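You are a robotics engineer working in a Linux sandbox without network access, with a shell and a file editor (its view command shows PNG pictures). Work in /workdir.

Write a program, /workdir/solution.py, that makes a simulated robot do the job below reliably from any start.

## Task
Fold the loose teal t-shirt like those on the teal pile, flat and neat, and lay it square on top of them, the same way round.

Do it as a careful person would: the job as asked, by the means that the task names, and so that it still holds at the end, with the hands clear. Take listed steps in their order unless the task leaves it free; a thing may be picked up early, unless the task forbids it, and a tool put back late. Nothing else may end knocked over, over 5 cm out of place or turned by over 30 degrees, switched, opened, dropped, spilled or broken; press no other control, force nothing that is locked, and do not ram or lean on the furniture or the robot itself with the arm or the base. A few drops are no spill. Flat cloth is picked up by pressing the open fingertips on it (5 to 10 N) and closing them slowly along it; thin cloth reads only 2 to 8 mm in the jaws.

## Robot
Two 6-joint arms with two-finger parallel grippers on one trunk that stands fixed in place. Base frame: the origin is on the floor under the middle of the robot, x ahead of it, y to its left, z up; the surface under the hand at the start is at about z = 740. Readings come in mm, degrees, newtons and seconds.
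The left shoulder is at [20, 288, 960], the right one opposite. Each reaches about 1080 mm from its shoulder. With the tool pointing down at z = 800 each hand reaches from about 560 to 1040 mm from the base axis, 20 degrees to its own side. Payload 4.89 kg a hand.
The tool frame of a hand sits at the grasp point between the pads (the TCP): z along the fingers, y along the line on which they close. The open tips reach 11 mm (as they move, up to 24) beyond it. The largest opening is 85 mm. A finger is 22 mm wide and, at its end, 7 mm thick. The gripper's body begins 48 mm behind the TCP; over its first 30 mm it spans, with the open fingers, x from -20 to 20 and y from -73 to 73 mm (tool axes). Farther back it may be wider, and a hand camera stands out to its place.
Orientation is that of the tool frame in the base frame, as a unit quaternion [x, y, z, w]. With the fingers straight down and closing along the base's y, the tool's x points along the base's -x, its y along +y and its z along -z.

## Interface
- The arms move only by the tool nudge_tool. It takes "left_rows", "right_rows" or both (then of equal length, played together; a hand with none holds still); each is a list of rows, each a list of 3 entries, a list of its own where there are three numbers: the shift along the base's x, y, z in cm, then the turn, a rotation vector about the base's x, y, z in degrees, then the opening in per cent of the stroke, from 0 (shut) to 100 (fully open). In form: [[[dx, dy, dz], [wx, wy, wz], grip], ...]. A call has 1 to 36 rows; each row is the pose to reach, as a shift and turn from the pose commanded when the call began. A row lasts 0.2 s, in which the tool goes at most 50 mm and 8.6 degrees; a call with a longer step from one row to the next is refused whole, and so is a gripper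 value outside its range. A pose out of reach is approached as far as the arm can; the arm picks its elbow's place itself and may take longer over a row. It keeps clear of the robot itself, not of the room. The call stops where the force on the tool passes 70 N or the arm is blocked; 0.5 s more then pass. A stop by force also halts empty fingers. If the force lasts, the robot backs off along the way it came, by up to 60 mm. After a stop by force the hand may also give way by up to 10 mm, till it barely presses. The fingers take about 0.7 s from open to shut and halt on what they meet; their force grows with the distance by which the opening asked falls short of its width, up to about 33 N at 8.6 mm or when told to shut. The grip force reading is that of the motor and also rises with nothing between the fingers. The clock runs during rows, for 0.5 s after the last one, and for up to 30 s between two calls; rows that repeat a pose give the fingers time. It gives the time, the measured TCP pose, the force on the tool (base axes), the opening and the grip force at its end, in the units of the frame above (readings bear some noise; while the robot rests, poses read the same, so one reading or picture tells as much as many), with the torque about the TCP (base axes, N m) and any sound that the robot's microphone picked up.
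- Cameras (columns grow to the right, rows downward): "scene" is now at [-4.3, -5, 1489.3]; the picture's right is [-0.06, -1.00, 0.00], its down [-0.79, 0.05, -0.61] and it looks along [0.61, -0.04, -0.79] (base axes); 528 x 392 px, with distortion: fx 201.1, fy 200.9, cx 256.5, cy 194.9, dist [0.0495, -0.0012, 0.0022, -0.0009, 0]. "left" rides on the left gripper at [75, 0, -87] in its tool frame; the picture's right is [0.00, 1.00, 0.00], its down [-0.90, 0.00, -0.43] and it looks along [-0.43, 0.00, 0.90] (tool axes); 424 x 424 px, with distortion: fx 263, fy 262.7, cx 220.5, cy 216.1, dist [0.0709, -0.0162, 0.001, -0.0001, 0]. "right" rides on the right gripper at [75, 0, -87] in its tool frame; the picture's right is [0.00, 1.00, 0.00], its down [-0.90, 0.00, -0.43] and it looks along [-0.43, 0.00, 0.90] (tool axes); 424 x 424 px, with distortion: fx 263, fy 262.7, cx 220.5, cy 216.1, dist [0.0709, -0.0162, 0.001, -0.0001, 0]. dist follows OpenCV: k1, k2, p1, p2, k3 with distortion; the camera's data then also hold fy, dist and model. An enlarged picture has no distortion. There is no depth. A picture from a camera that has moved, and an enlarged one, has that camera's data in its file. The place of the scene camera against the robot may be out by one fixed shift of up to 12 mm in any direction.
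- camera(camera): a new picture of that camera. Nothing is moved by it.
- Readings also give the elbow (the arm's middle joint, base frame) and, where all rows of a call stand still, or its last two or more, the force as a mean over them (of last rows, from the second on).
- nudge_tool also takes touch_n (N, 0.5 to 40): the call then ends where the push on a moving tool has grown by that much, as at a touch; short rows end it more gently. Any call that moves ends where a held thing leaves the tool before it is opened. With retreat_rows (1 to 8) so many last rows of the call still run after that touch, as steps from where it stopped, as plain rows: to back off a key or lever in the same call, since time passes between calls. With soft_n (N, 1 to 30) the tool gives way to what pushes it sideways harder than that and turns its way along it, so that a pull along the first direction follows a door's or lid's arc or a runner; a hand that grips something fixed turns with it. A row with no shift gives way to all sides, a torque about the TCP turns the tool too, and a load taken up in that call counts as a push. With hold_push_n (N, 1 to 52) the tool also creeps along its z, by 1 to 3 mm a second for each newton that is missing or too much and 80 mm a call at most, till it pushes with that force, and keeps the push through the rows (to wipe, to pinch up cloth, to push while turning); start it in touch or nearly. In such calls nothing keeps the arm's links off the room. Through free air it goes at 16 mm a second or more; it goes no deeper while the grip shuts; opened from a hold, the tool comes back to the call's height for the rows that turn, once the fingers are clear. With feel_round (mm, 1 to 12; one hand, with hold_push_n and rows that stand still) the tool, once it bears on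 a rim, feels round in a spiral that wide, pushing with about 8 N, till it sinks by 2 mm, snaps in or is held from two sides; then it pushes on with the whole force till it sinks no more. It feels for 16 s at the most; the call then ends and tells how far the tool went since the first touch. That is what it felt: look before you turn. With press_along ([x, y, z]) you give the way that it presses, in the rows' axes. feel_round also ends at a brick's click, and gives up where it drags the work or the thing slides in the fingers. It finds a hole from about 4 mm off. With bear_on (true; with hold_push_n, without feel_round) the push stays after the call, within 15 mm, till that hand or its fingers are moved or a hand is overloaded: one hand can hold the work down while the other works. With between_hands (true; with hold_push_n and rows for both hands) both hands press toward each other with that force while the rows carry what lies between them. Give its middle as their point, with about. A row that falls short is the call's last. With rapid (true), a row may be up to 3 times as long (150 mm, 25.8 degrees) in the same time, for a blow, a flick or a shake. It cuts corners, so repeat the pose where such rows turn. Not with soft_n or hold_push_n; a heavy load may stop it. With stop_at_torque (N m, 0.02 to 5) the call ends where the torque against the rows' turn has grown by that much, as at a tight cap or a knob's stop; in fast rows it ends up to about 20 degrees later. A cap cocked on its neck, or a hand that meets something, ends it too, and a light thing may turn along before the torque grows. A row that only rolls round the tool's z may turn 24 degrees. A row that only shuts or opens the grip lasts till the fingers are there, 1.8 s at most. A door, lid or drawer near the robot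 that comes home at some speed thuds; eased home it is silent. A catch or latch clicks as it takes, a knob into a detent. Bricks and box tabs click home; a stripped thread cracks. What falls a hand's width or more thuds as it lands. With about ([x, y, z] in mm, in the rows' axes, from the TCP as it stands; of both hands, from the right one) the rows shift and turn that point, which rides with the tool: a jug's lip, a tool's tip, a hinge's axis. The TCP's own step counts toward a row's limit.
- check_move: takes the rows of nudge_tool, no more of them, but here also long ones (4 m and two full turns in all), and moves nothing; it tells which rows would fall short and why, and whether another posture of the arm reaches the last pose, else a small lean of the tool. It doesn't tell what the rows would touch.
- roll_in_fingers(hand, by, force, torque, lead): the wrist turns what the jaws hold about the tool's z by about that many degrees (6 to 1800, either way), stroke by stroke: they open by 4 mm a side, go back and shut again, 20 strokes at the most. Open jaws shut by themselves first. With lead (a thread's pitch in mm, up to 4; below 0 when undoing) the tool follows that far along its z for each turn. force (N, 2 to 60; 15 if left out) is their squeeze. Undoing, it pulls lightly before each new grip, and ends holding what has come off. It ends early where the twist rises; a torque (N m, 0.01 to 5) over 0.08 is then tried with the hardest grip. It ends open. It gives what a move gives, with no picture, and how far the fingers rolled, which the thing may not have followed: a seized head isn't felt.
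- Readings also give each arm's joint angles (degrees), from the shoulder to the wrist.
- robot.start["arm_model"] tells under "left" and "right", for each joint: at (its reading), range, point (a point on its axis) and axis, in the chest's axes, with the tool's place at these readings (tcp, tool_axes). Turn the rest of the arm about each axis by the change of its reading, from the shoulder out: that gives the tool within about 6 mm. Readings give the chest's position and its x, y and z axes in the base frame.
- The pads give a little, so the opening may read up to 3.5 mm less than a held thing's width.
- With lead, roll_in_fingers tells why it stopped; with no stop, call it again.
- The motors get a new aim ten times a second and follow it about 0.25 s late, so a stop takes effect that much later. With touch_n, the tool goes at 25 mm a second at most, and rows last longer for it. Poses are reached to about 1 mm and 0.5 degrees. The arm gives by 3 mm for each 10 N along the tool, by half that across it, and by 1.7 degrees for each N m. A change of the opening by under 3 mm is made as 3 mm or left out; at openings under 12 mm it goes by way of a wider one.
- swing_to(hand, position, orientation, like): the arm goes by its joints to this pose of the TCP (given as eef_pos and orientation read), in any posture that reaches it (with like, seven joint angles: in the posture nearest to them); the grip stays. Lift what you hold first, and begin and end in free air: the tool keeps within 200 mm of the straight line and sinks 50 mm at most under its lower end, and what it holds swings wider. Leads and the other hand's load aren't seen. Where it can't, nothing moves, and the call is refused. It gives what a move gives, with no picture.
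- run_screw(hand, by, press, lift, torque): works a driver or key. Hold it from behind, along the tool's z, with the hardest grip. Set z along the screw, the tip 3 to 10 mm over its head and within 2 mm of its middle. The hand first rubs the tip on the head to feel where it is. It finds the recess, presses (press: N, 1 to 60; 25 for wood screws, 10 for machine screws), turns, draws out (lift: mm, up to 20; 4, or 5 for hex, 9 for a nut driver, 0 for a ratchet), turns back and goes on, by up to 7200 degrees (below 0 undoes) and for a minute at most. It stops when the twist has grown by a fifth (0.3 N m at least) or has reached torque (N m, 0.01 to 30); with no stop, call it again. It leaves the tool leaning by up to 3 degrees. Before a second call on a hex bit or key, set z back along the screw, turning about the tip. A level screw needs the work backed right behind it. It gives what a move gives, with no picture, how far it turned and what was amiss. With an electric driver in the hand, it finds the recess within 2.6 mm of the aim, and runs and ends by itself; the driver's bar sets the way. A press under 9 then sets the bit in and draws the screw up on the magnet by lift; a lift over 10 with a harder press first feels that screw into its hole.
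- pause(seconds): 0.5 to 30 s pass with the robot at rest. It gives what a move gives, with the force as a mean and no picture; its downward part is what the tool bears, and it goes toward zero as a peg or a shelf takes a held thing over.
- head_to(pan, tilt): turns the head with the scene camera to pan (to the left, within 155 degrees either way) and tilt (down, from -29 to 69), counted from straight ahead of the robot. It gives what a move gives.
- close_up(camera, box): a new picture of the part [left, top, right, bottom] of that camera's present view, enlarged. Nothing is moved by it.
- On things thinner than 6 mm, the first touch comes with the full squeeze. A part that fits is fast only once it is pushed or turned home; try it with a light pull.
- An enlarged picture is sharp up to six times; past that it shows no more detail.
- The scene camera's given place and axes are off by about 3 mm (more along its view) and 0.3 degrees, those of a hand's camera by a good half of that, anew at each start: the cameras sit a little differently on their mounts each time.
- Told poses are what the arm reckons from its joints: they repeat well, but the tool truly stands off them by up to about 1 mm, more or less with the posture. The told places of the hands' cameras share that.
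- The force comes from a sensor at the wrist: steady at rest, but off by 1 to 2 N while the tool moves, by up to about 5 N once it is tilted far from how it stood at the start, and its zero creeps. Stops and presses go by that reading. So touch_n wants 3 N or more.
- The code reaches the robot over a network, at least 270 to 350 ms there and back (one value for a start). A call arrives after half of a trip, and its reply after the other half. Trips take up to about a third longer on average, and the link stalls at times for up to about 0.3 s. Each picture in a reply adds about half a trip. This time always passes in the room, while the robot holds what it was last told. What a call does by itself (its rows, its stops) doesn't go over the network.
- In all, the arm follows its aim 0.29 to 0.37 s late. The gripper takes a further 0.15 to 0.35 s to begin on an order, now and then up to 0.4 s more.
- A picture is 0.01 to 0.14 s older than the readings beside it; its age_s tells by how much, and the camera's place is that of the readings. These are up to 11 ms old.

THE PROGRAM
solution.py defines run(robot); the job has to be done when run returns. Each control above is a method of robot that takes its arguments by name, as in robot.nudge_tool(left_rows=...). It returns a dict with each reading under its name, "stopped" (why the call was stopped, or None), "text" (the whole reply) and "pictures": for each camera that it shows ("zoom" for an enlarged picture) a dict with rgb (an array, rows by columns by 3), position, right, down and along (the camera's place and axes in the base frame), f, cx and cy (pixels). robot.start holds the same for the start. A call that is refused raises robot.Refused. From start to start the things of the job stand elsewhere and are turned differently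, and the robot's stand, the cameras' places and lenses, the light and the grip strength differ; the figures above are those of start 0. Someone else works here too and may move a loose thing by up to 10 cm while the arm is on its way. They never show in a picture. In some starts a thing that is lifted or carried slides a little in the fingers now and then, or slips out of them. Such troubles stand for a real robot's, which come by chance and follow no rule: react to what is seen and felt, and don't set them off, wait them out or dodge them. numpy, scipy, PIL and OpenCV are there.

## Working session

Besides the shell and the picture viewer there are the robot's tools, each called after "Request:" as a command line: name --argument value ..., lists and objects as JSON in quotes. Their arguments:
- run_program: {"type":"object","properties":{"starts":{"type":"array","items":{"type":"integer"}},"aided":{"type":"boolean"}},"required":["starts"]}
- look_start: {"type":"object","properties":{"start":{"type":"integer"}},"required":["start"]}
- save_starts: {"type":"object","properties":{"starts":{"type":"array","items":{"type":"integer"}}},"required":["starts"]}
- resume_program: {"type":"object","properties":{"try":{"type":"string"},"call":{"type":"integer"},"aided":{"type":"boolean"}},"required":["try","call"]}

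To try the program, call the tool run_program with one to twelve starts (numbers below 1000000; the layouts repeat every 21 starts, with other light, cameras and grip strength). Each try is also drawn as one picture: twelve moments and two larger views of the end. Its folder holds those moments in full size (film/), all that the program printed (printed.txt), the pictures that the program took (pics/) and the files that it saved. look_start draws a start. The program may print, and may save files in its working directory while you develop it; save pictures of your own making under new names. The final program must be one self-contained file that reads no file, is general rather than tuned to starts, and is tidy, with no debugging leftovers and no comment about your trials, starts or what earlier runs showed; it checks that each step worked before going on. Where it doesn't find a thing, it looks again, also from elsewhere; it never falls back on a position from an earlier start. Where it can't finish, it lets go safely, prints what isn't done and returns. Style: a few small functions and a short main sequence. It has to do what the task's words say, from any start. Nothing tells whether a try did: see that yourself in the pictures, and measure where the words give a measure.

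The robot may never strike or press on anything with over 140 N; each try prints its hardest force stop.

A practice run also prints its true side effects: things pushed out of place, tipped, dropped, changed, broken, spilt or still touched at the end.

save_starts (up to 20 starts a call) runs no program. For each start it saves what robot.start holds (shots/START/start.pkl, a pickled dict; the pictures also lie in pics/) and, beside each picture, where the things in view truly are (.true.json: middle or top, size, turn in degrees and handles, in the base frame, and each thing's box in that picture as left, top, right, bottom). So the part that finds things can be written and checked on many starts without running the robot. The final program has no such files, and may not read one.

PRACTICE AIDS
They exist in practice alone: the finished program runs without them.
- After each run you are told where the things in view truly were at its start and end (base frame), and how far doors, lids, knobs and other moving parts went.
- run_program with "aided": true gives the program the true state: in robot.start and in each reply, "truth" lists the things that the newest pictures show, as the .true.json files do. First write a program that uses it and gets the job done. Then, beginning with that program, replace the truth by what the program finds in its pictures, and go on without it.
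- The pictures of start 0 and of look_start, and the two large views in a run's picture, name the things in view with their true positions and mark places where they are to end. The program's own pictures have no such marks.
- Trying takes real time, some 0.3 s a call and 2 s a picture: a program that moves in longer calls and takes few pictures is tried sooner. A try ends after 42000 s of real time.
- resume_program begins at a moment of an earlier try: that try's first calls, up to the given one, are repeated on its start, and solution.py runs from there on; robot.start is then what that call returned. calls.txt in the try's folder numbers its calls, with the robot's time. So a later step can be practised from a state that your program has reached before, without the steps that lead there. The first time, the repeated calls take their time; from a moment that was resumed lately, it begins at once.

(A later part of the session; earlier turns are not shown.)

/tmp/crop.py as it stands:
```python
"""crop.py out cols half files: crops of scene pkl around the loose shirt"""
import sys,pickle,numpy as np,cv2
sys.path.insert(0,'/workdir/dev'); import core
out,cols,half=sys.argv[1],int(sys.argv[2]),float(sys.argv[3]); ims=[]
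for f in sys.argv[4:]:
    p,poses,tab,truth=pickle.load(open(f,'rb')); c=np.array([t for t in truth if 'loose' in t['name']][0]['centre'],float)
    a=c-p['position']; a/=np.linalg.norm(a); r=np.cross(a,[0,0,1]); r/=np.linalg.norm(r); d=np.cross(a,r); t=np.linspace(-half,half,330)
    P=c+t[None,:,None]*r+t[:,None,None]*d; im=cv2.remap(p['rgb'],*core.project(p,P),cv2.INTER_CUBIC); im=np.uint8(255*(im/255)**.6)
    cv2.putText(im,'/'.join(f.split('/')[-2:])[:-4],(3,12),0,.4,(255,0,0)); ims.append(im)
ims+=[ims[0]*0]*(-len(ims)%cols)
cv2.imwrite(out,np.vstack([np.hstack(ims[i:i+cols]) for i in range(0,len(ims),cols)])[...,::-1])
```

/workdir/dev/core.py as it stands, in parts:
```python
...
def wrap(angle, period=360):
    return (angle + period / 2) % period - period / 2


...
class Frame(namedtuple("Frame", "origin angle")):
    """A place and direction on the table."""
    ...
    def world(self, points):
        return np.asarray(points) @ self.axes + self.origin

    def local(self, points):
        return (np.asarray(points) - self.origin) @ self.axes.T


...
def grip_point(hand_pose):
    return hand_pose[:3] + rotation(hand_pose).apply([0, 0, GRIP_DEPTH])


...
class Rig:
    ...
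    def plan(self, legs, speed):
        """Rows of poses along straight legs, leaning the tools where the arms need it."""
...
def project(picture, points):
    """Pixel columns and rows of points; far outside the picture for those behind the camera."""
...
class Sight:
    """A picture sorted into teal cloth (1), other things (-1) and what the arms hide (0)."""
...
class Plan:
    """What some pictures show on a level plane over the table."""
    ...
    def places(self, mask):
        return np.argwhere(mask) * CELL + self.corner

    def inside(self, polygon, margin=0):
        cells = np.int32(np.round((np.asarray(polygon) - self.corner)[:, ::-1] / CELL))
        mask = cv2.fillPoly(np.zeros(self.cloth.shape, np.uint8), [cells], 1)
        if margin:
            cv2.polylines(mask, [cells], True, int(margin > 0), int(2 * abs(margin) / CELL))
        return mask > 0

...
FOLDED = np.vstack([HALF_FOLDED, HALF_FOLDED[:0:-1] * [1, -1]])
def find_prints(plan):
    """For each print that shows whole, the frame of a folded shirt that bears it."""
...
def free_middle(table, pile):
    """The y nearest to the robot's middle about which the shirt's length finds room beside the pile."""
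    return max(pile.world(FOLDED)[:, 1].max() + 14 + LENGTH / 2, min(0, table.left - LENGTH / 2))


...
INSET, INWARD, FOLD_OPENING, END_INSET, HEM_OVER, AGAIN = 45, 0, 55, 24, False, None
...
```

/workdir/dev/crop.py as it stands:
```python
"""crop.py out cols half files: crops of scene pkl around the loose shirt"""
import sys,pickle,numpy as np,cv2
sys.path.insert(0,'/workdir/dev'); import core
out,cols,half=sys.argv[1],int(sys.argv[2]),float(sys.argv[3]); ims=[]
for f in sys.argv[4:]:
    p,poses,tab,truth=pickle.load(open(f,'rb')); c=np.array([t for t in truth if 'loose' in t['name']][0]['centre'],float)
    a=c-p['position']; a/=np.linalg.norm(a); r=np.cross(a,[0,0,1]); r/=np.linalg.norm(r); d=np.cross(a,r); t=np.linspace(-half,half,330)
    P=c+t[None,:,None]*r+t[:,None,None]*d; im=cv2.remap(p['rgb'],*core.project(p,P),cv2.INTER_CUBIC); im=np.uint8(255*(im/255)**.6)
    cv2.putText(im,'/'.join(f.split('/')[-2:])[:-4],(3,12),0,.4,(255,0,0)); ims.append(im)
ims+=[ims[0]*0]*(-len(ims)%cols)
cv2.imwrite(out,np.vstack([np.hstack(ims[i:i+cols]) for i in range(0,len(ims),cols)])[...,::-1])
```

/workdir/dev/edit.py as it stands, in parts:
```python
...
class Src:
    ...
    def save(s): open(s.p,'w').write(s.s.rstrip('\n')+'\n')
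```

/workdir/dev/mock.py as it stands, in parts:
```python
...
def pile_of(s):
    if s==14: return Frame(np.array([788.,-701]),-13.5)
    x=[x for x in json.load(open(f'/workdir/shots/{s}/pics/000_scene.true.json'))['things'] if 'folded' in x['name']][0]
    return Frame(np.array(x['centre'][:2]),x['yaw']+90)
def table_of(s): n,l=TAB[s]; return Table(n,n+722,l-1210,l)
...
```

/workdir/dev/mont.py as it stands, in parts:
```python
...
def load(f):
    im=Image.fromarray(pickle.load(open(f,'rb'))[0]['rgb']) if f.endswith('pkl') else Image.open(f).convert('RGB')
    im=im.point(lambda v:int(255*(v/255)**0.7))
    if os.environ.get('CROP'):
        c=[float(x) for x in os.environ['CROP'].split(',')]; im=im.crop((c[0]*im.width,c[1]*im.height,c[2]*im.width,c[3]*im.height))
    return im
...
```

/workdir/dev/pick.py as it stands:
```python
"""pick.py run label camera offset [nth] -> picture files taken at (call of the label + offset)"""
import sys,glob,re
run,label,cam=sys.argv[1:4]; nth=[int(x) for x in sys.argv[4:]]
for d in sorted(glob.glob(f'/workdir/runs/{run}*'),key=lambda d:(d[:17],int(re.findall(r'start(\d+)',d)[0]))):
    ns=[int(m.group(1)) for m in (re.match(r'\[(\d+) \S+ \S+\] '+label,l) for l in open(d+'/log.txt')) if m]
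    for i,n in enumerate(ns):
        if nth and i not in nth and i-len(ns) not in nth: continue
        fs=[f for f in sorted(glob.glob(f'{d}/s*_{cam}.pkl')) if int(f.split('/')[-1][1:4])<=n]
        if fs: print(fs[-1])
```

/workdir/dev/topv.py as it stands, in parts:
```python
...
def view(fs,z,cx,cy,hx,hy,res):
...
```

View /tmp/b.png

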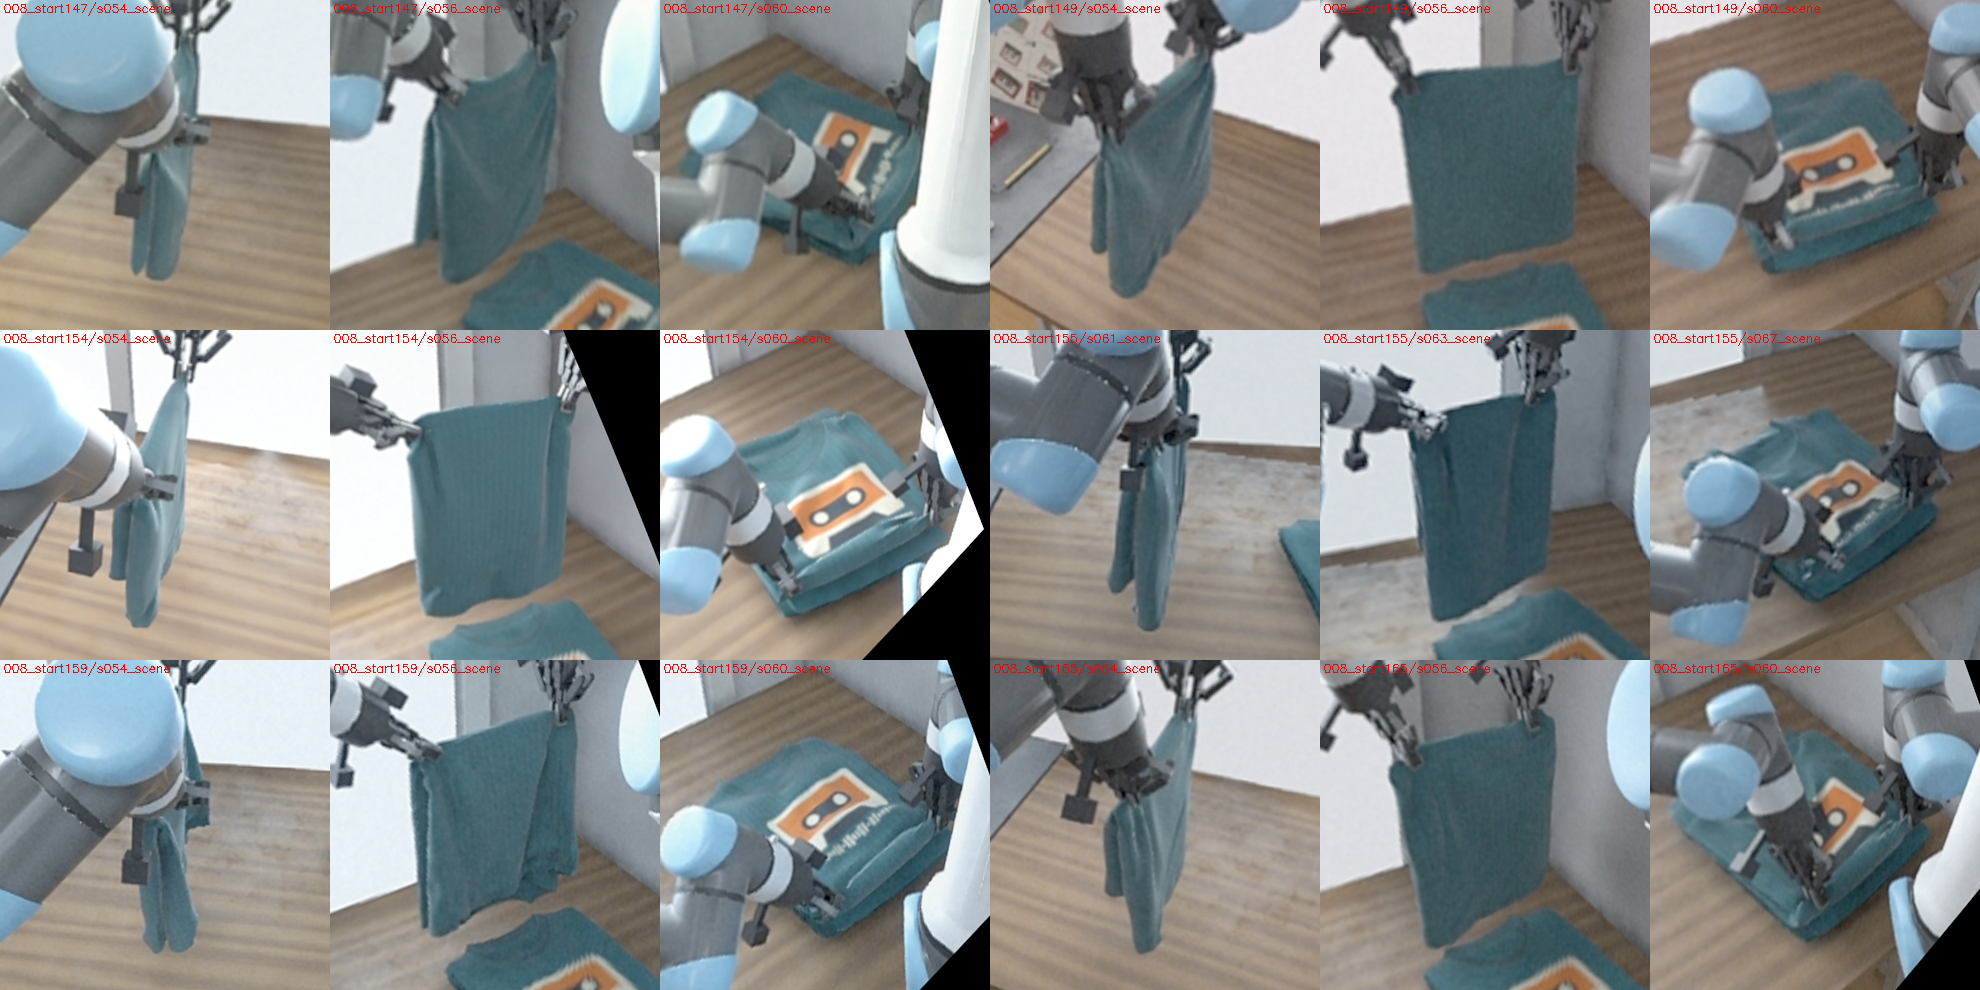

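```bash
cd /workdir/dev; cat > /tmp/q.py <<'E'
import sys,re,glob,numpy as np,cv2,subprocess
sys.path.insert(0,'/workdir/dev'); import topv,geo
ims=[]
for d in sorted(glob.glob('/workdir/runs/008*')):
    L=open(d+'/log.txt').read().split('\n')
    i=[k for k,l in enumerate(L) if '] both sides' in l]
    if not i: continue
    n=int(re.match(r'\[(\d+)',L[i[0]]).group(1)); pl=[l for l in L[i[0]:] if '  . l' in l][1]
    P=[eval(x) for x in re.findall(r'[lr](\[[-\d, ]+\])',pl)]; W=re.findall(r'w([\d.]+)',pl)
    import core
    G=[core.grip_point(np.array(p+[0],float)) for p in P]; c=np.mean(G,0)+[0,70,0]
    im=topv.view([f'{d}/s{n:03d}_right.pkl'],748,c[0],c[1],170,140,.8)
    for g,w in zip(G,W):
        for dy in(-25,25):
            x=int((c[1]+140-g[1]-dy)/.8); y=int((c[0]+170-g[0])/.8); cv2.line(im,(x,y-14),(x,y+14),(255,255,0),1)
        cv2.putText(im,w,(x+5,y),0,.5,(255,255,0))
    ims.append(im[:425,:350])
ims+=[ims[0]*0]*(-len(ims)%6)
geo.save('/tmp/a.png',np.vstack([np.hstack(ims[i:i+6]) for i in range(0,len(ims),6)]))
E
python /tmp/q.py; grep -h "left the tool" ../runs/00[5678]*/log.txt | cut -c1-230
```

```text
[7 16s 50]   . l[500, 50, 1000, 10, -59, -80] w85.1 F[-2.7, 0.8, -3.5] r[508, -376, 799, 0, -1, 17] w0.0 F[0.7, 2.5, 6.8] !! stopped in row 4 (right hand): the held thing left the tool; the commanded pose is now the measured one
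[19 40s 151]   . l[575, -16, 1230, 15, -14, 0] w85.1 F[-1.5, -0.3, 1.0] r[639, -667, 801, 29, -7, -13] w85.1 F[-1.1, 0.0, -0.2] !! stopped in row 3 (right hand): the held thing left the tool; the commanded pose is now the measured
core.Trouble: a move was cut short (stopped in row 3 (right hand): the held thing left the tool; the commanded pose is now the measured one)
[19 35s 99]   . l[675, 142, 1230, 10, -5, 0] w85.3 F[-0.2, 0.4, -0.4] r[543, -593, 801, 29, 9, 17] w85.3 F[-0.9, 0.3, 0.4] !! stopped in row 3 (right hand): the held thing left the tool; the commanded pose is now the measured one
core.Trouble: a move was cut short (stopped in row 3 (right hand): the held thing left the tool; the commanded pose is now the measured one)
[43 121s 6022]   . l[597, -46, 820, 0, -4, 0] w4.3 F[-0.5, 0.3, 0.3] r[373, -47, 820, -4, 3, 0] w0.0 F[0.7, -0.1, 0.1] !! stopped in row 5 (right hand): the held thing left the tool; the commanded pose is now the measured one
[43 108s 5262]   . l[592, -23, 813, 0, -3, -2] w4.8 F[0.2, 0.2, -1.1] r[373, -20, 814, -1, 4, -1] w0.8 F[-0.2, -0.7, -0.5] !! stopped in row 4 (right hand): the held thing left the tool; the commanded pose is now the measured one
```

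View /tmp/a.png

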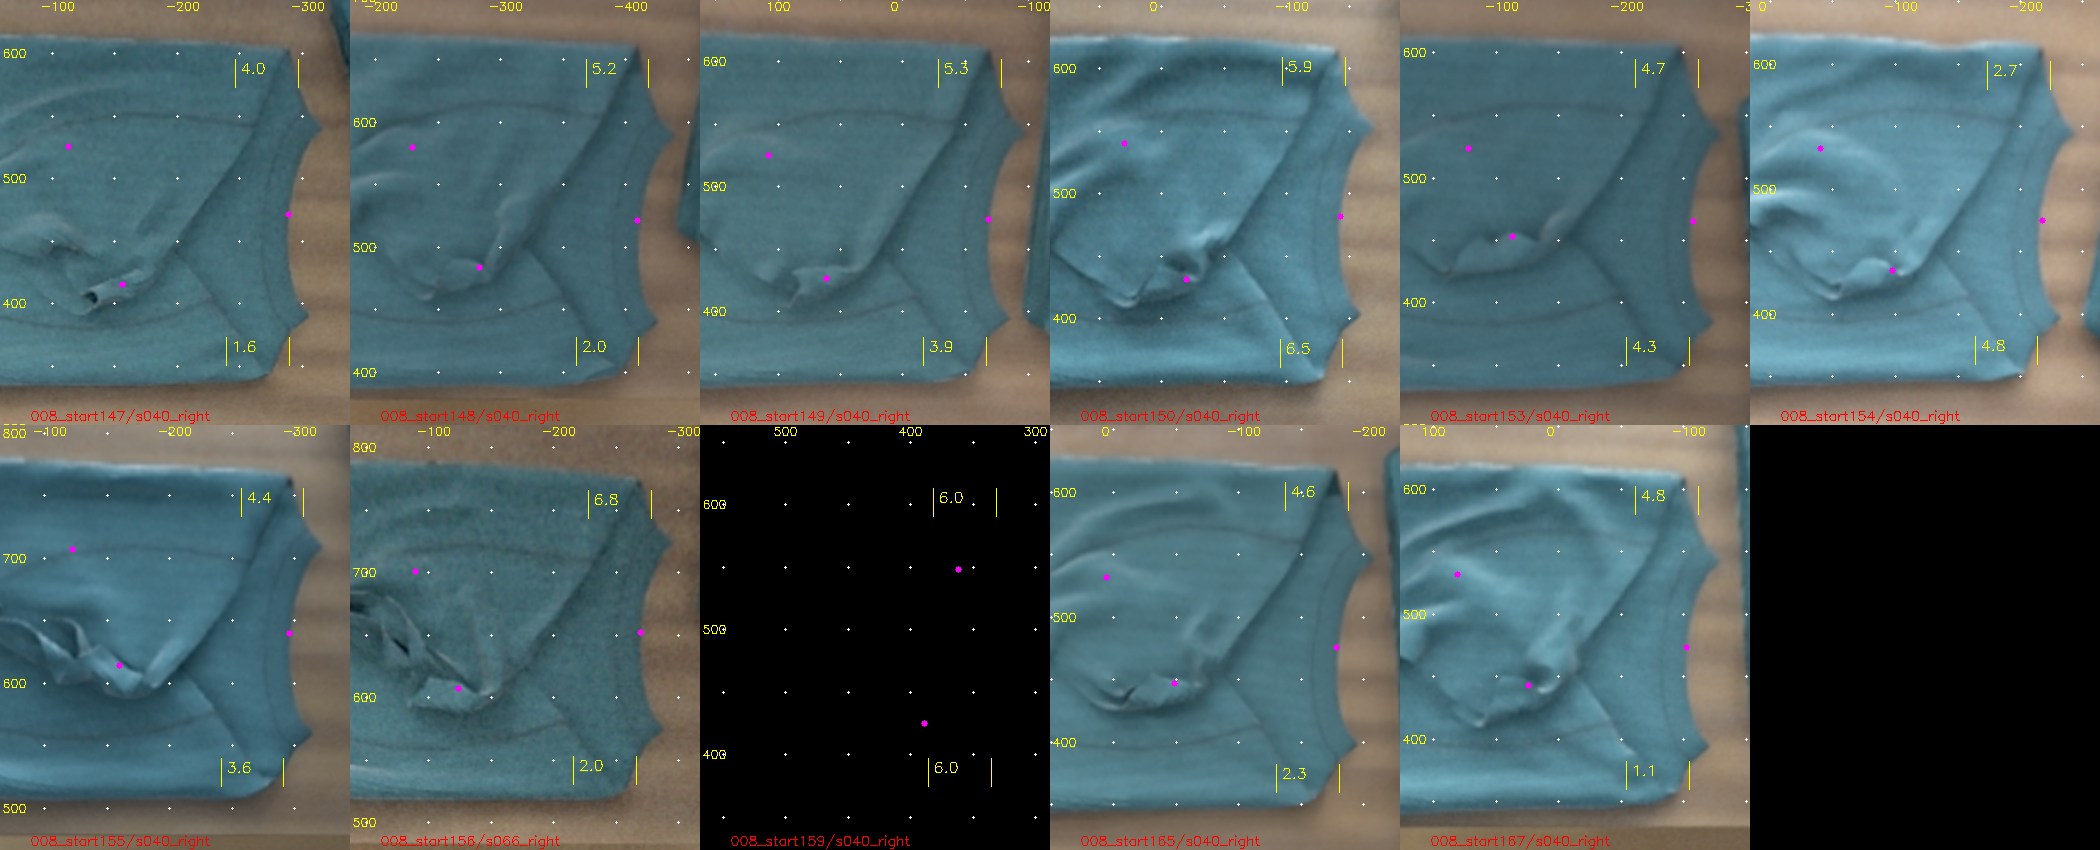

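```bash
cd /workdir/dev; python crop.py /tmp/b.png 6 400 $(python pick.py 008_start150 diagonal scene) $(python pick.py 008_start156 diagonal scene) $(python pick.py 008_start161 diagonal scene); for s in 150 156 161; do echo == $s; grep -B1 -A1 "\] diagonal" ../runs/008_start$s/log.txt | grep -v -e "diagonal" -e "^--" | sed "s/'centre.*'own_c/'c/" | cut -c1-200; done; awk '/TROUBLE no cloth/{f=1} /\] span/{if(f)exit} f' ../runs/008_start150/log.txt | cut -c1-200
```

```text
== 150
[18 41s 2201]   . l[830, 484, 1331, 25, -23, -50] w4.3 F[-0.5, -3.3, 0.7] r[829, -305, 1331, 25, 23, 50] w2.5 F[-0.3, 6.4, -1.3]
[19 41s 2226]     T {'corners': [[837, 480, 1307], [834, 137, 1070], [809, -330, 1317], [856, 193, 893]], 'lies_open': 0.12, 'neck': [842, -145, 1028]}
[75 195s 8320]   . l[830, 478, 1331, 25, -23, -50] w1.9 F[-0.1, -3.0, 0.1] r[830, -296, 1329, 25, 23, 50] w4.0 F[-0.3, 5.9, -1.2] !! stopped in row 9 (left hand): the force on the tool changed by as m
[76 195s 8344]     T {'corners': [[857, 418, 1273], [871, 258, 1014], [824, -209, 1060], [792, -15, 1107]], 'lies_open': 0.16, 'neck': [829, -297, 1309]}
[88 224s 9814]   . l[830, 456, 1329, 25, -23, -50] w2.5 F[-0.2, -1.2, 0.0] r[830, -275, 1329, 26, 23, 50] w4.0 F[-0.9, 5.4, -0.8] !! stopped in row 9 (left hand): the force on the tool changed by as m
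[89 224s 9826]     T {'corners': [[858, 435, 1291], [867, 288, 1023], [831, -190, 1059], [791, 9, 1109]], 'lies_open': 0.17, 'neck': [830, -276, 1309]}
== 156
[18 38s 2189]   . l[1006, 400, 1331, 55, -23, -50] w4.4 F[-1.8, -5.3, -1.4] r[1007, -357, 1330, 55, 23, 50] w4.1 F[0.2, 4.2, 0.0] !! stopped in row 9 (left hand): the force on the tool changed by as m
[19 38s 2214]     T {'corners': [[1024, 398, 1315], [1006, 70, 1071], [978, -400, 1317], [1025, 83, 931]], 'lies_open': 0.14, 'neck': [1026, -246, 1092]}
[31 66s 4104]   . l[1007, 392, 1330, 55, -23, -50] w3.6 F[-0.6, -4.9, -1.2] r[1007, -350, 1330, 56, 23, 50] w4.1 F[-0.4, 3.3, 0.4] !! stopped in row 9 (left hand): the force on the tool changed by as 
[32 66s 4129]     T {'corners': [[1032, 404, 1280], [1004, 88, 1068], [980, -389, 1325], [1015, 91, 926]], 'lies_open': 0.15, 'neck': [1017, -239, 1092]}
[44 99s 5948]   . l[1006, 403, 1332, 55, -23, -50] w3.6 F[-1.7, -5.5, -1.5] r[1007, -360, 1331, 55, 23, 50] w4.1 F[-0.2, 3.7, 0.4] !! stopped in row 9 (left hand): the force on the tool changed by as 
[45 99s 5964]     T {'corners': [[1030, 418, 1281], [1013, 92, 1076], [985, -387, 1321], [1028, 128, 908]], 'lies_open': 0.14, 'neck': [1019, -214, 1061]}
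== 161
[18 40s 2210]   . l[952, 246, 1330, 42, -32, -50] w4.8 F[1.2, -5.6, 2.0] r[952, -519, 1331, 49, 23, 50] w6.5 F[1.6, 3.7, -1.2] !! stopped in row 9 (left hand): the force on the tool changed by as much
[19 40s 2237]     T {'corners': [[967, 237, 1313], [952, -110, 1078], [924, -538, 1307], [974, -85, 919]], 'lies_open': 0.14, 'neck': [971, -413, 1090]}
[31 70s 4252]   . l[951, 243, 1331, 41, -31, -50] w3.7 F[1.6, -5.7, 1.3] r[952, -487, 1330, 49, 23, 50] w5.4 F[0.9, 3.2, -1.8] !! stopped in row 9 (left hand): the force on the tool changed by as much
[32 70s 4278]     T {'corners': [[920, 275, 1309], [944, -68, 1088], [924, -506, 1307], [962, -20, 946]], 'lies_open': 0.14, 'neck': [964, -362, 1095]}
[44 101s 5956]   . l[950, 254, 1331, 42, -31, -50] w3.7 F[1.5, -6.2, 1.2] r[952, -494, 1331, 49, 23, 50] w2.4 F[1.8, 4.5, -0.7]
[45 101s 5971]     T {'corners': [[919, 287, 1310], [949, -53, 1081], [944, -511, 1293], [967, 29, 924]], 'lies_open': 0.13, 'neck': [963, -322, 1037]}
[67 158s 9181]   . l[951, 254, 1332, 42, -31, -50] w2.7 F[1.0, -5.7, 1.7] r[952, -508, 1331, 49, 23, 50] w6.1 F[0.8, 4.9, -1.5]
[68 158s 9196]     T {'corners': [[926, 286, 1305], [949, -43, 1083], [975, -493, 1322], [977, 11, 921]], 'lies_open': 0.13, 'neck': [973, -339, 1045]}
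[80 190s 10697]   . l[952, 246, 1330, 42, -31, -50] w2.7 F[1.2, -4.7, 0.9] r[952, -499, 1330, 49, 23, 50] w4.1 F[1.1, 3.3, -1.4] !! stopped in row 9 (right hand): the force on the tool changed by as m
[81 190s 10719]     T {'corners': [[926, 279, 1304], [946, -45, 1074], [947, -510, 1298], [966, -15, 925]], 'lies_open': 0.13, 'neck': [973, -362, 1070]}
[93 223s 11776]   . l[952, 242, 1329, 42, -31, -50] w3.1 F[1.6, -5.6, 1.6] r[951, -519, 1332, 49, 23, 50] w4.1 F[1.6, 4.8, -0.8] !! stopped in row 9 (right hand): the force on the tool changed by as m
[94 223s 11788]     T {'corners': [[912, 280, 1339], [949, -65, 1070], [946, -533, 1300], [970, -19, 940]], 'lies_open': 0.13, 'neck': [970, -370, 1077]}
[43 121s 6022] TROUBLE no cloth in the right hand
[44 126s 6305]   . l[590, 181, 821, 0, 0, 0] w4.3 F[0.1, -0.4, 2.6] r[450, -400, 1150, 0, 0, 0] w85.2 F[0.0, 0.2, 0.2]
[45 128s 6429]   . l[590, 181, 820, 0, 0, 0] w85.2 F[0.2, 0.1, 1.1] r[450, -400, 1150, 0, 0, 0] w85.2 F[0.0, 0.2, 0.2]
[46 130s 6490]   . l[589, 181, 895, 0, 0, 0] w85.2 F[0.2, 0.8, 0.0] r[450, -400, 1225, 0, 0, 0] w85.2 F[0.3, -0.1, -0.1]
[47 133s 6531]   . l[451, 400, 1151, 0, 0, 0] w85.2 F[0.4, 0.3, 0.3] r[450, -400, 1149, 0, 0, 0] w85.2 F[-0.2, -0.2, 0.2]
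[48 136s 6538]   . l[590, 140, 1229, 0, 0, 0] w85.2 F[0.0, 0.7, -0.1] r[590, -340, 1230, 0, 0, 0] w85.2 F[0.4, -0.8, 0.3]
[50 136s 6542] pile Frame([ 615. -360.],17.2) Frame([ 609. -359.],18.4) 0.84
[52 144s 6559]   . l[431, 400, 1150, 0, 0, 0] w85.2 F[0.2, -0.2, 0.4] r[323, 324, 1000, -22, 54, 0] w85.2 F[1.9, -0.9, -0.5]
[53 144s 6562] tip [394.8 468.5] [341.3 445.9]
[53 144s 6562] TROUBLE the right hand cannot pinch at [346. 447.]
[54 146s 6566]   . l[431, 400, 1150, 0, 0, 0] w85.2 F[0.0, 0.1, 0.0] r[324, 324, 1000, -22, 54, 0] w85.2 F[1.8, -0.9, -0.5]
[55 147s 6570]   . l[431, 400, 1225, 0, 0, 0] w85.2 F[-0.2, 0.3, -0.2] r[340, 285, 1052, -22, 54, 0] w85.2 F[2.4, -0.9, -0.6]
[56 151s 6581]   . l[449, 400, 1150, 0, 0, 0] w85.2 F[0.4, 0.5, 1.1] r[450, -400, 1151, 0, 0, 0] w85.2 F[0.1, 0.3, 0.1]
[57 154s 6589]   . l[590, 140, 1230, 0, 0, 0] w85.2 F[0.2, 1.0, 0.6] r[590, -340, 1229, 0, 0, 0] w85.2 F[0.1, -0.6, -0.4]
[59 154s 6594] pile Frame([ 615. -360.],17.2) Frame([ 609. -360.],18.3) 0.84
[61 161s 6609]   . l[415, 477, 1000, 2, -1, 0] w85.2 F[0.1, 0.0, 0.3] r[430, -400, 1151, 0, 0, 0] w85.2 F[-0.4, 0.1, -0.2]
[62 161s 6611] tip [396.9 471.3] [341.7 452.9]
[63 164s 6641]   . l[348, 450, 766, -5, 3, -30] w49.6 F[0.6, 1.0, 1.0] r[430, -400, 1151, 0, 0, 0] w85.2 F[0.5, 0.1, 0.1]
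[64 167s 6735]   . l[348, 450, 765, -5, 3, -30] w2.5 F[-1.0, -0.6, 8.3] r[430, -400, 1151, 0, 0, 0] w85.2 F[0.0, 0.2, 0.3]
[65 175s 7155]   . l[600, 0, 1721, 79, -43, -28] w2.5 F[-1.8, 0.6, 2.3] r[625, -239, 963, 22, 65, 71] w85.2 F[1.1, 2.7, -1.0]
[66 177s 7233]   . l[600, 0, 1723, 80, -42, -28] w2.5 F[-1.0, 0.2, 2.2] r[625, -240, 963, 22, 65, 71] w85.2 F[1.2, 2.3, -1.2]
[69 180s 7426]   . l[600, 0, 1723, 80, -42, -28] w2.5 F[-0.8, -0.4, 1.8] r[574, -174, 1035, 48, 58, 50] w85.2 F[-0.5, 4.0, -1.8]
[70 180s 7449] lowest [ 657.5  -75.1 1035.8] [ 650.3  -65.7 1040.9]
[70 180s 7449]     T {'centre': [629, -19, 1305], 'corners': [[530, -104, 1181], [672, -93, 1068], [739, 5, 1185], [590, 90, 1356]], 'top_z': 1745.0, 'own_corners': [[620, 28, 1683], [569, 33, 1385], 
[71 183s 7602]   . l[600, 0, 1723, 80, -42, -28] w2.5 F[-1.2, 0.2, 2.0] r[651, -64, 1042, 49, 57, 50] w85.2 F[-0.5, 4.3, -1.9]
[72 187s 7837]   . l[600, 0, 1723, 80, -42, -28] w2.5 F[-1.5, 0.2, 2.1] r[652, -64, 1041, 49, 57, 50] w4.0 F[-0.6, 4.6, -1.6]
[73 187s 7859] took
[73 187s 7859]     T {'centre': [639, -17, 1304], 'corners': [[536, -110, 1181], [654, -84, 1165], [750, 17, 1169], [589, 85, 1356]], 'top_z': 1745.0, 'own_corners': [[618, 27, 1683], [576, 25, 1382],
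```

View /tmp/b.png

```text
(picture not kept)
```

```bash
cd /workdir
cd dev; for d in ../runs/008*; do echo == $d; grep -A1 "\] lowest" $d/log.txt | grep -v "^--" | sed "s/'centre.*'own_c/'c/; s/'lies_open[^,]*,//" | cut -d']' -f2- | paste - - | cut -c1-220; done
python - <<'E'
import json
from mock import *
for s in range(20):
    t=table_of(s); out=set()
    for c in ('scene','left'):
        for x in json.load(open(f'/workdir/shots/{s}/pics/000_{c}.true.json'))['things']:
            if 't-shirt' not in x['name']: out.add((round(x['centre'][1]-t.left),round(x['centre'][0]-t.near),x['name'][:12],str(x.get('size'))))
    m=free_middle(t,pile_of(s)); print(s,round(m),round(t.left-m),sorted(out)[:2])
E
```

```text
== ../runs/008_start147
 lowest [ 639.6  -89.9 1040.3] [ 633.7  -86.6 1045.4]	     T {'corners': [[620, -9, 1718], [647, 26, 1344], [611, -87, 1011], [636, 66, 1228]],  'neck': [689, 1, 1094]}
== ../runs/008_start148
 lowest [ 650.4  -78.6 1046.4] [ 649.3  -76.2 1046. ]	     T {'corners': [[621, -10, 1714], [637, 12, 1343], [633, -99, 1007], [654, 82, 1225]],  'neck': [680, 14, 1087]}
== ../runs/008_start149
 lowest [ 661.2  -52.3 1051.3] [ 658.1  -40.5 1051.2]	     T {'corners': [[621, -10, 1714], [575, 47, 1344], [653, -90, 1009], [587, 32, 1236]],  'neck': [683, 26, 1095]}
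== ../runs/008_start150
 lowest [ 613.1  -81.8 1035.9] [ 606.4  -82.1 1035.6]	     T {'corners': [[621, -10, 1712], [626, 26, 1340], [600, -97, 1005], [646, 77, 1230]],  'neck': [680, 7, 1091]}
 lowest [ 657.5  -75.1 1035.8] [ 650.3  -65.7 1040.9]	     T {'corners': [[620, 28, 1683], [569, 33, 1385], [648, 67, 1044], [610, -103, 1187]],  'neck': [611, -70, 1029]}
 lowest [ 642.4  107.8 1070.7] [ 626.5   98.  1081.2]	     T {'corners': [[677, 70, 1093], [688, 11, 1117], [564, -30, 1489], [618, -41, 1408]],  'neck': [613, 9, 1711]}
 lowest [ 636.5  -90.  1051.4] [ 626.   -83.4 1060.6]	     T {'corners': [[630, -15, 1714], [619, 32, 1420], [653, 17, 1067], [583, -61, 1205]],  'neck': [603, -75, 1041]}
== ../runs/008_start153
 lowest [ 643.2  -64.9 1051.5] [ 643.   -47.  1051.1]	     T {'corners': [[622, -9, 1712], [615, 25, 1340], [638, -100, 1010], [616, 47, 1236]],  'neck': [676, 7, 1096]}
== ../runs/008_start154
 lowest [ 636.   -72.3 1056.3] [ 630.8  -53.8 1061.3]	     T {'corners': [[621, -9, 1715], [623, 33, 1345], [629, -97, 1012], [610, 41, 1237]],  'neck': [691, 6, 1099]}
== ../runs/008_start155
 lowest [ 739.8  -58.2 1005.5] [ 739.4  -64.5 1001.6]	     T {'corners': [[701, -8, 1666], [748, 93, 1318], [740, -78, 970], [722, 30, 1196]],  'neck': [746, 11, 1055]}
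== ../runs/008_start156
 lowest [ 719.7  -47.8 1016.5] [ 720.3  -49.2 1016.1]	     T {'corners': [[701, -7, 1665], [689, 35, 1302], [696, -90, 972], [683, 47, 1192]],  'neck': [754, 18, 1053]}
 lowest [ 716.9  107.2 1030. ] [ 715.   103.6 1031. ]	     T {'corners': [[717, 98, 980], [721, -36, 1210], [656, -22, 1633], [775, 58, 1118]],  'neck': [682, -52, 1456]}
 lowest [ 722.   -66.  1010.8] [ 721.1  -65.6 1011.1]	     T {'corners': [[718, 3, 1633], [746, 12, 1314], [704, -84, 980], [769, -18, 1194]],  'neck': [632, -32, 1054]}
== ../runs/008_start159
 lowest [ 622.6 -101.1 1041. ] [ 623.1  -68.4 1046.7]	     T {'corners': [[620, -10, 1716], [644, 59, 1350], [621, -94, 1006], [702, 50, 1236]],  'neck': [667, 7, 1094]}
== ../runs/008_start161
 lowest [ 685.6  -38.7 1020.6] [ 689.2  -44.5 1016.8]	     T {'corners': [[661, -9, 1693], [715, 24, 1315], [663, -94, 976], [754, 12, 1201]],  'neck': [749, -39, 1063]}
 lowest [ 620.4   72.3 1071.1] [ 609.    63.5 1051.1]	     T {'corners': [[590, 74, 1016], [589, -50, 1251], [621, 4, 1665], [648, -37, 1135]],  'neck': [737, 58, 1482]}
 lowest [ 641.   -94.6 1035.2] [ 630.3  -88.  1055.9]	     T {'corners': [[619, 7, 1655], [575, -1, 1347], [605, -79, 1009], [670, 48, 1253]],  'neck': [609, -12, 1099]}
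 lowest [ 687.6   89.1 1040.8] [ 685.9   86.5 1041.2]	     T {'corners': [[672, 104, 996], [670, -42, 1235], [664, 11, 1707], [751, 8, 1095]],  'neck': [630, -38, 1410]}
 lowest [ 657.7  -95.  1030.7] [ 640.9  -86.2 1041.8]	     T {'corners': [[626, 7, 1654], [662, 27, 1341], [612, -84, 1015], [704, 15, 1233]],  'neck': [679, -12, 1089]}
 lowest [ 620.    82.7 1055.5] [ 616.3   71.  1015.7]	     T {'corners': [[587, 92, 982], [708, -1, 1213], [648, 6, 1667], [703, 80, 1114]],  'neck': [675, -42, 1450]}
== ../runs/008_start165
 lowest [ 655.2  -34.3 1056.1] [ 671.8  -54.8 1056.8]	     T {'corners': [[620, -9, 1716], [616, 39, 1345], [643, -99, 1015], [610, 42, 1235]],  'neck': [687, 5, 1099]}
== ../runs/008_start167
 lowest [ 657.7  -42.8 1055.6] [ 660.5  -64.7 1055.9]	     T {'corners': [[620, -8, 1715], [602, 38, 1353], [655, -95, 1020], [596, 24, 1240]],  'neck': [683, 10, 1106]}
0 44 406 []
1 -77 347 []
2 263 302 []
3 181 339 []
4 113 349 []
5 2 470 []
6 71 444 []
7 108 312 []
8 33 442 []
9 44 316 []
10 -45 350 []
11 0 382 []
12 51 361 []
13 143 379 []
14 -125 350 []
15 172 358 []
16 77 426 []
17 -190 350 []
18 152 460 []
19 132 441 []
```

```bash
cd /workdir/dev; cat > meas.py <<'E'
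"""meas.py run [nth]: stacked shirt in the pile's frame (picture + numbers)"""
import sys,re,glob,pickle,subprocess,numpy as np,cv2,core,geo,devrun
from core import *
run=sys.argv[1]; nth=sys.argv[2:] or ['0']; ims=[]
for f in subprocess.run(['python','pick.py',run,'stacked','right',*nth],capture_output=True,text=True).stdout.split():
    p,poses,tab,truth=pickle.load(open(f,'rb')); d=f.rsplit('/',1)[0]; n=int(f.split('/')[-1][1:4])
    tp=[t for t in truth or [] if 'folded' in t['name'] and t['centre'][2]>760]
    if tp: pile=Frame(np.array(tp[0]['centre'][:2]),tp[0]['yaw']+90)
    else:
        l=[l for l in open(d+'/log.txt') if re.match(r'\[\d+ .*\] pile',l) and int(l[1:].split()[0])<=n][-1]
        m=re.findall(r'Frame\(\[(.*?)\],(.*?)\)',l)[-1]; pile=Frame(np.array(m[0].split(),float),float(m[1]))
    s=Sight(p,poses); plan=Plan([s],tab,783); E=pile.local(plan.places(plan.cloth&plan.inside(pile.world(FOLDED),120)))
    sides=[(round(E[abs(E[:,0]-a)<5,1].min()),round(E[abs(E[:,0]-a)<5,1].max())) for a in (-150,-50,50,110)]
    pr=find_prints(Plan([s],tab,797))
    print(d[-8:],'along',E[:,0].min().round(),E[:,0].max().round(),'across',E[:,1].min().round(),E[:,1].max().round(),'size',np.ptp(E,axis=0).round(),sides,[(pile.local(q.origin).round().tolist(),round(wrap(q.angle-pile.angle),1)) for q in pr])
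    A,B=np.meshgrid(np.arange(230,-230,-1.),np.arange(195,-195,-1.),indexing='ij'); P=np.dstack([pile.world(np.dstack([A,B])),0*A+785])
    im=np.uint8(255*(cv2.remap(p['rgb'],*project(p,P),cv2.INTER_CUBIC)/255)**.7); px=lambda a,b:(int(195-b),int(230-a))
    cv2.rectangle(im,px(175,142),px(-184,-142),(255,255,0),1)
    for t in truth or []:
        if 'loose' in t['name']:
            L=lambda q:np.c_[pile.local(np.array(q)[:,:2]),np.array(q)[:,2]].round().astype(int).tolist()
            print('    corners',L(t['corners']),'own',L(t['own_corners']+[t['neck']]),'top',t['top_z'])
            for c in L(t['own_corners']+[t['neck']]): cv2.circle(im,px(*c[:2]),3,(255,0,255),-1)
            for c in L(t['corners']): cv2.circle(im,px(*c[:2]),3,(0,255,0),-1)
    cv2.putText(im,d[-8:],(3,455),0,.5,(255,0,0)); ims.append(im)
c=4 if len(ims)>10 else 5
ims+=[ims[0]*0]*(-len(ims)%c); geo.save('/tmp/a.png',np.vstack([np.hstack(ims[i:i+c]) for i in range(0,len(ims),c)]))
E
python meas.py 008
```

```text
start147 along -190.0 179.0 across -160.0 162.0 size [369. 323.] [(-146, 153), (-153, 159), (-160, 162), (-157, 144)] [([-28.0, -7.0], 6.8)]
    corners [[-164, 152, 793], [-168, -138, 791], [140, -153, 772], [171, 131, 788]] own [[171, 103, 786], [138, -91, 789], [4, -77, 799], [34, 40, 795], [131, -1, 786]] top 818.0
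start148 along -183.0 182.0 across -170.0 155.0 size [365. 325.] [(-151, 146), (-157, 148), (-166, 152), (-168, 150)] [([-39.0, -11.0], 3.7)]
    corners [[-177, -136, 796], [174, -152, 781], [195, 153, 770], [-160, 143, 804]] own [[194, 115, 767], [176, -77, 788], [-19, -17, 784], [16, -12, 800], [123, -10, 789]] top 816.0
start149 along -180.0 187.0 across -181.0 153.0 size [368. 334.] [(-150, 153), (-163, 148), (-176, 148), (-175, 146)] [([-22.0, -4.0], 2.1)]
    corners [[-168, -141, 798], [150, -160, 765], [182, 135, 773], [-162, 155, 794]] own [[184, 88, 792], [165, -119, 781], [37, -38, 784], [11, 17, 791], [133, -3, 785]] top 817.0
start153 along -184.0 183.0 across -155.0 162.0 size [368. 317.] [(-140, 157), (-146, 155), (-150, 161), (-154, 146)] [([-40.0, 7.0], 2.8)]
    corners [[-159, 154, 801], [-180, -129, 808], [158, -157, 776], [173, 145, 773]] own [[180, 84, 786], [160, -95, 794], [35, -9, 786], [16, 6, 795], [118, 7, 785]] top 820.0
start154 along -181.0 187.0 across -158.0 160.0 size [368. 318.] [(-147, 152), (-150, 155), (-157, 158), (-156, 158)] [([-26.0, -4.0], 5.9)]
    corners [[-163, -146, 786], [175, -137, 777], [179, 146, 772], [-155, 148, 788]] own [[185, 93, 799], [171, -60, 789], [46, -41, 791], [9, -22, 793], [127, -2, 786]] top 819.0
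start155 along -183.0 184.0 across -168.0 145.0 size [367. 313.] [(-141, 141), (-150, 143), (-162, 140), (-167, 142)] [([-34.0, -14.0], 0.1)]
    corners [[-163, 138, 805], [-165, -134, 791], [162, -153, 758], [179, 131, 778]] own [[174, 54, 795], [171, -82, 791], [50, -13, 784], [24, -15, 798], [129, -14, 792]] top 825.0
start159 along -185.0 185.0 across -149.0 174.0 size [370. 323.] [(-141, 159), (-145, 168), (-149, 174), (-136, 162)] [([30.0, -4.0], 0.4)]
    corners [[-165, 144, 804], [-166, -142, 801], [168, -129, 781], [150, 148, 769]] own [[114, 175, 742], [108, -90, 784], [72, 14, 795], [62, 14, 796], [177, -6, 781]] top 822.0
start165 along -180.0 183.0 across -171.0 156.0 size [363. 328.] [(-158, 147), (-161, 149), (-169, 155), (-168, 155)] [([-33.0, -6.0], 9.9)]
    corners [[-170, 144, 793], [-156, -155, 789], [157, -162, 757], [175, 133, 762]] own [[182, 96, 788], [162, -111, 788], [5, -85, 795], [1, -17, 790], [125, 1, 786]] top 818.0
start167 along -182.0 177.0 across -169.0 170.0 size [359. 339.] [(-148, 143), (-159, 150), (-167, 151), (-160, 164)] [([-43.0, -11.0], 7.1)]
    corners [[-156, 146, 784], [-161, -147, 787], [173, -157, 767], [197, 185, 752]] own [[197, 185, 752], [180, -82, 788], [40, -8, 784], [7, -19, 795], [108, 3, 785]] top 816.0
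```

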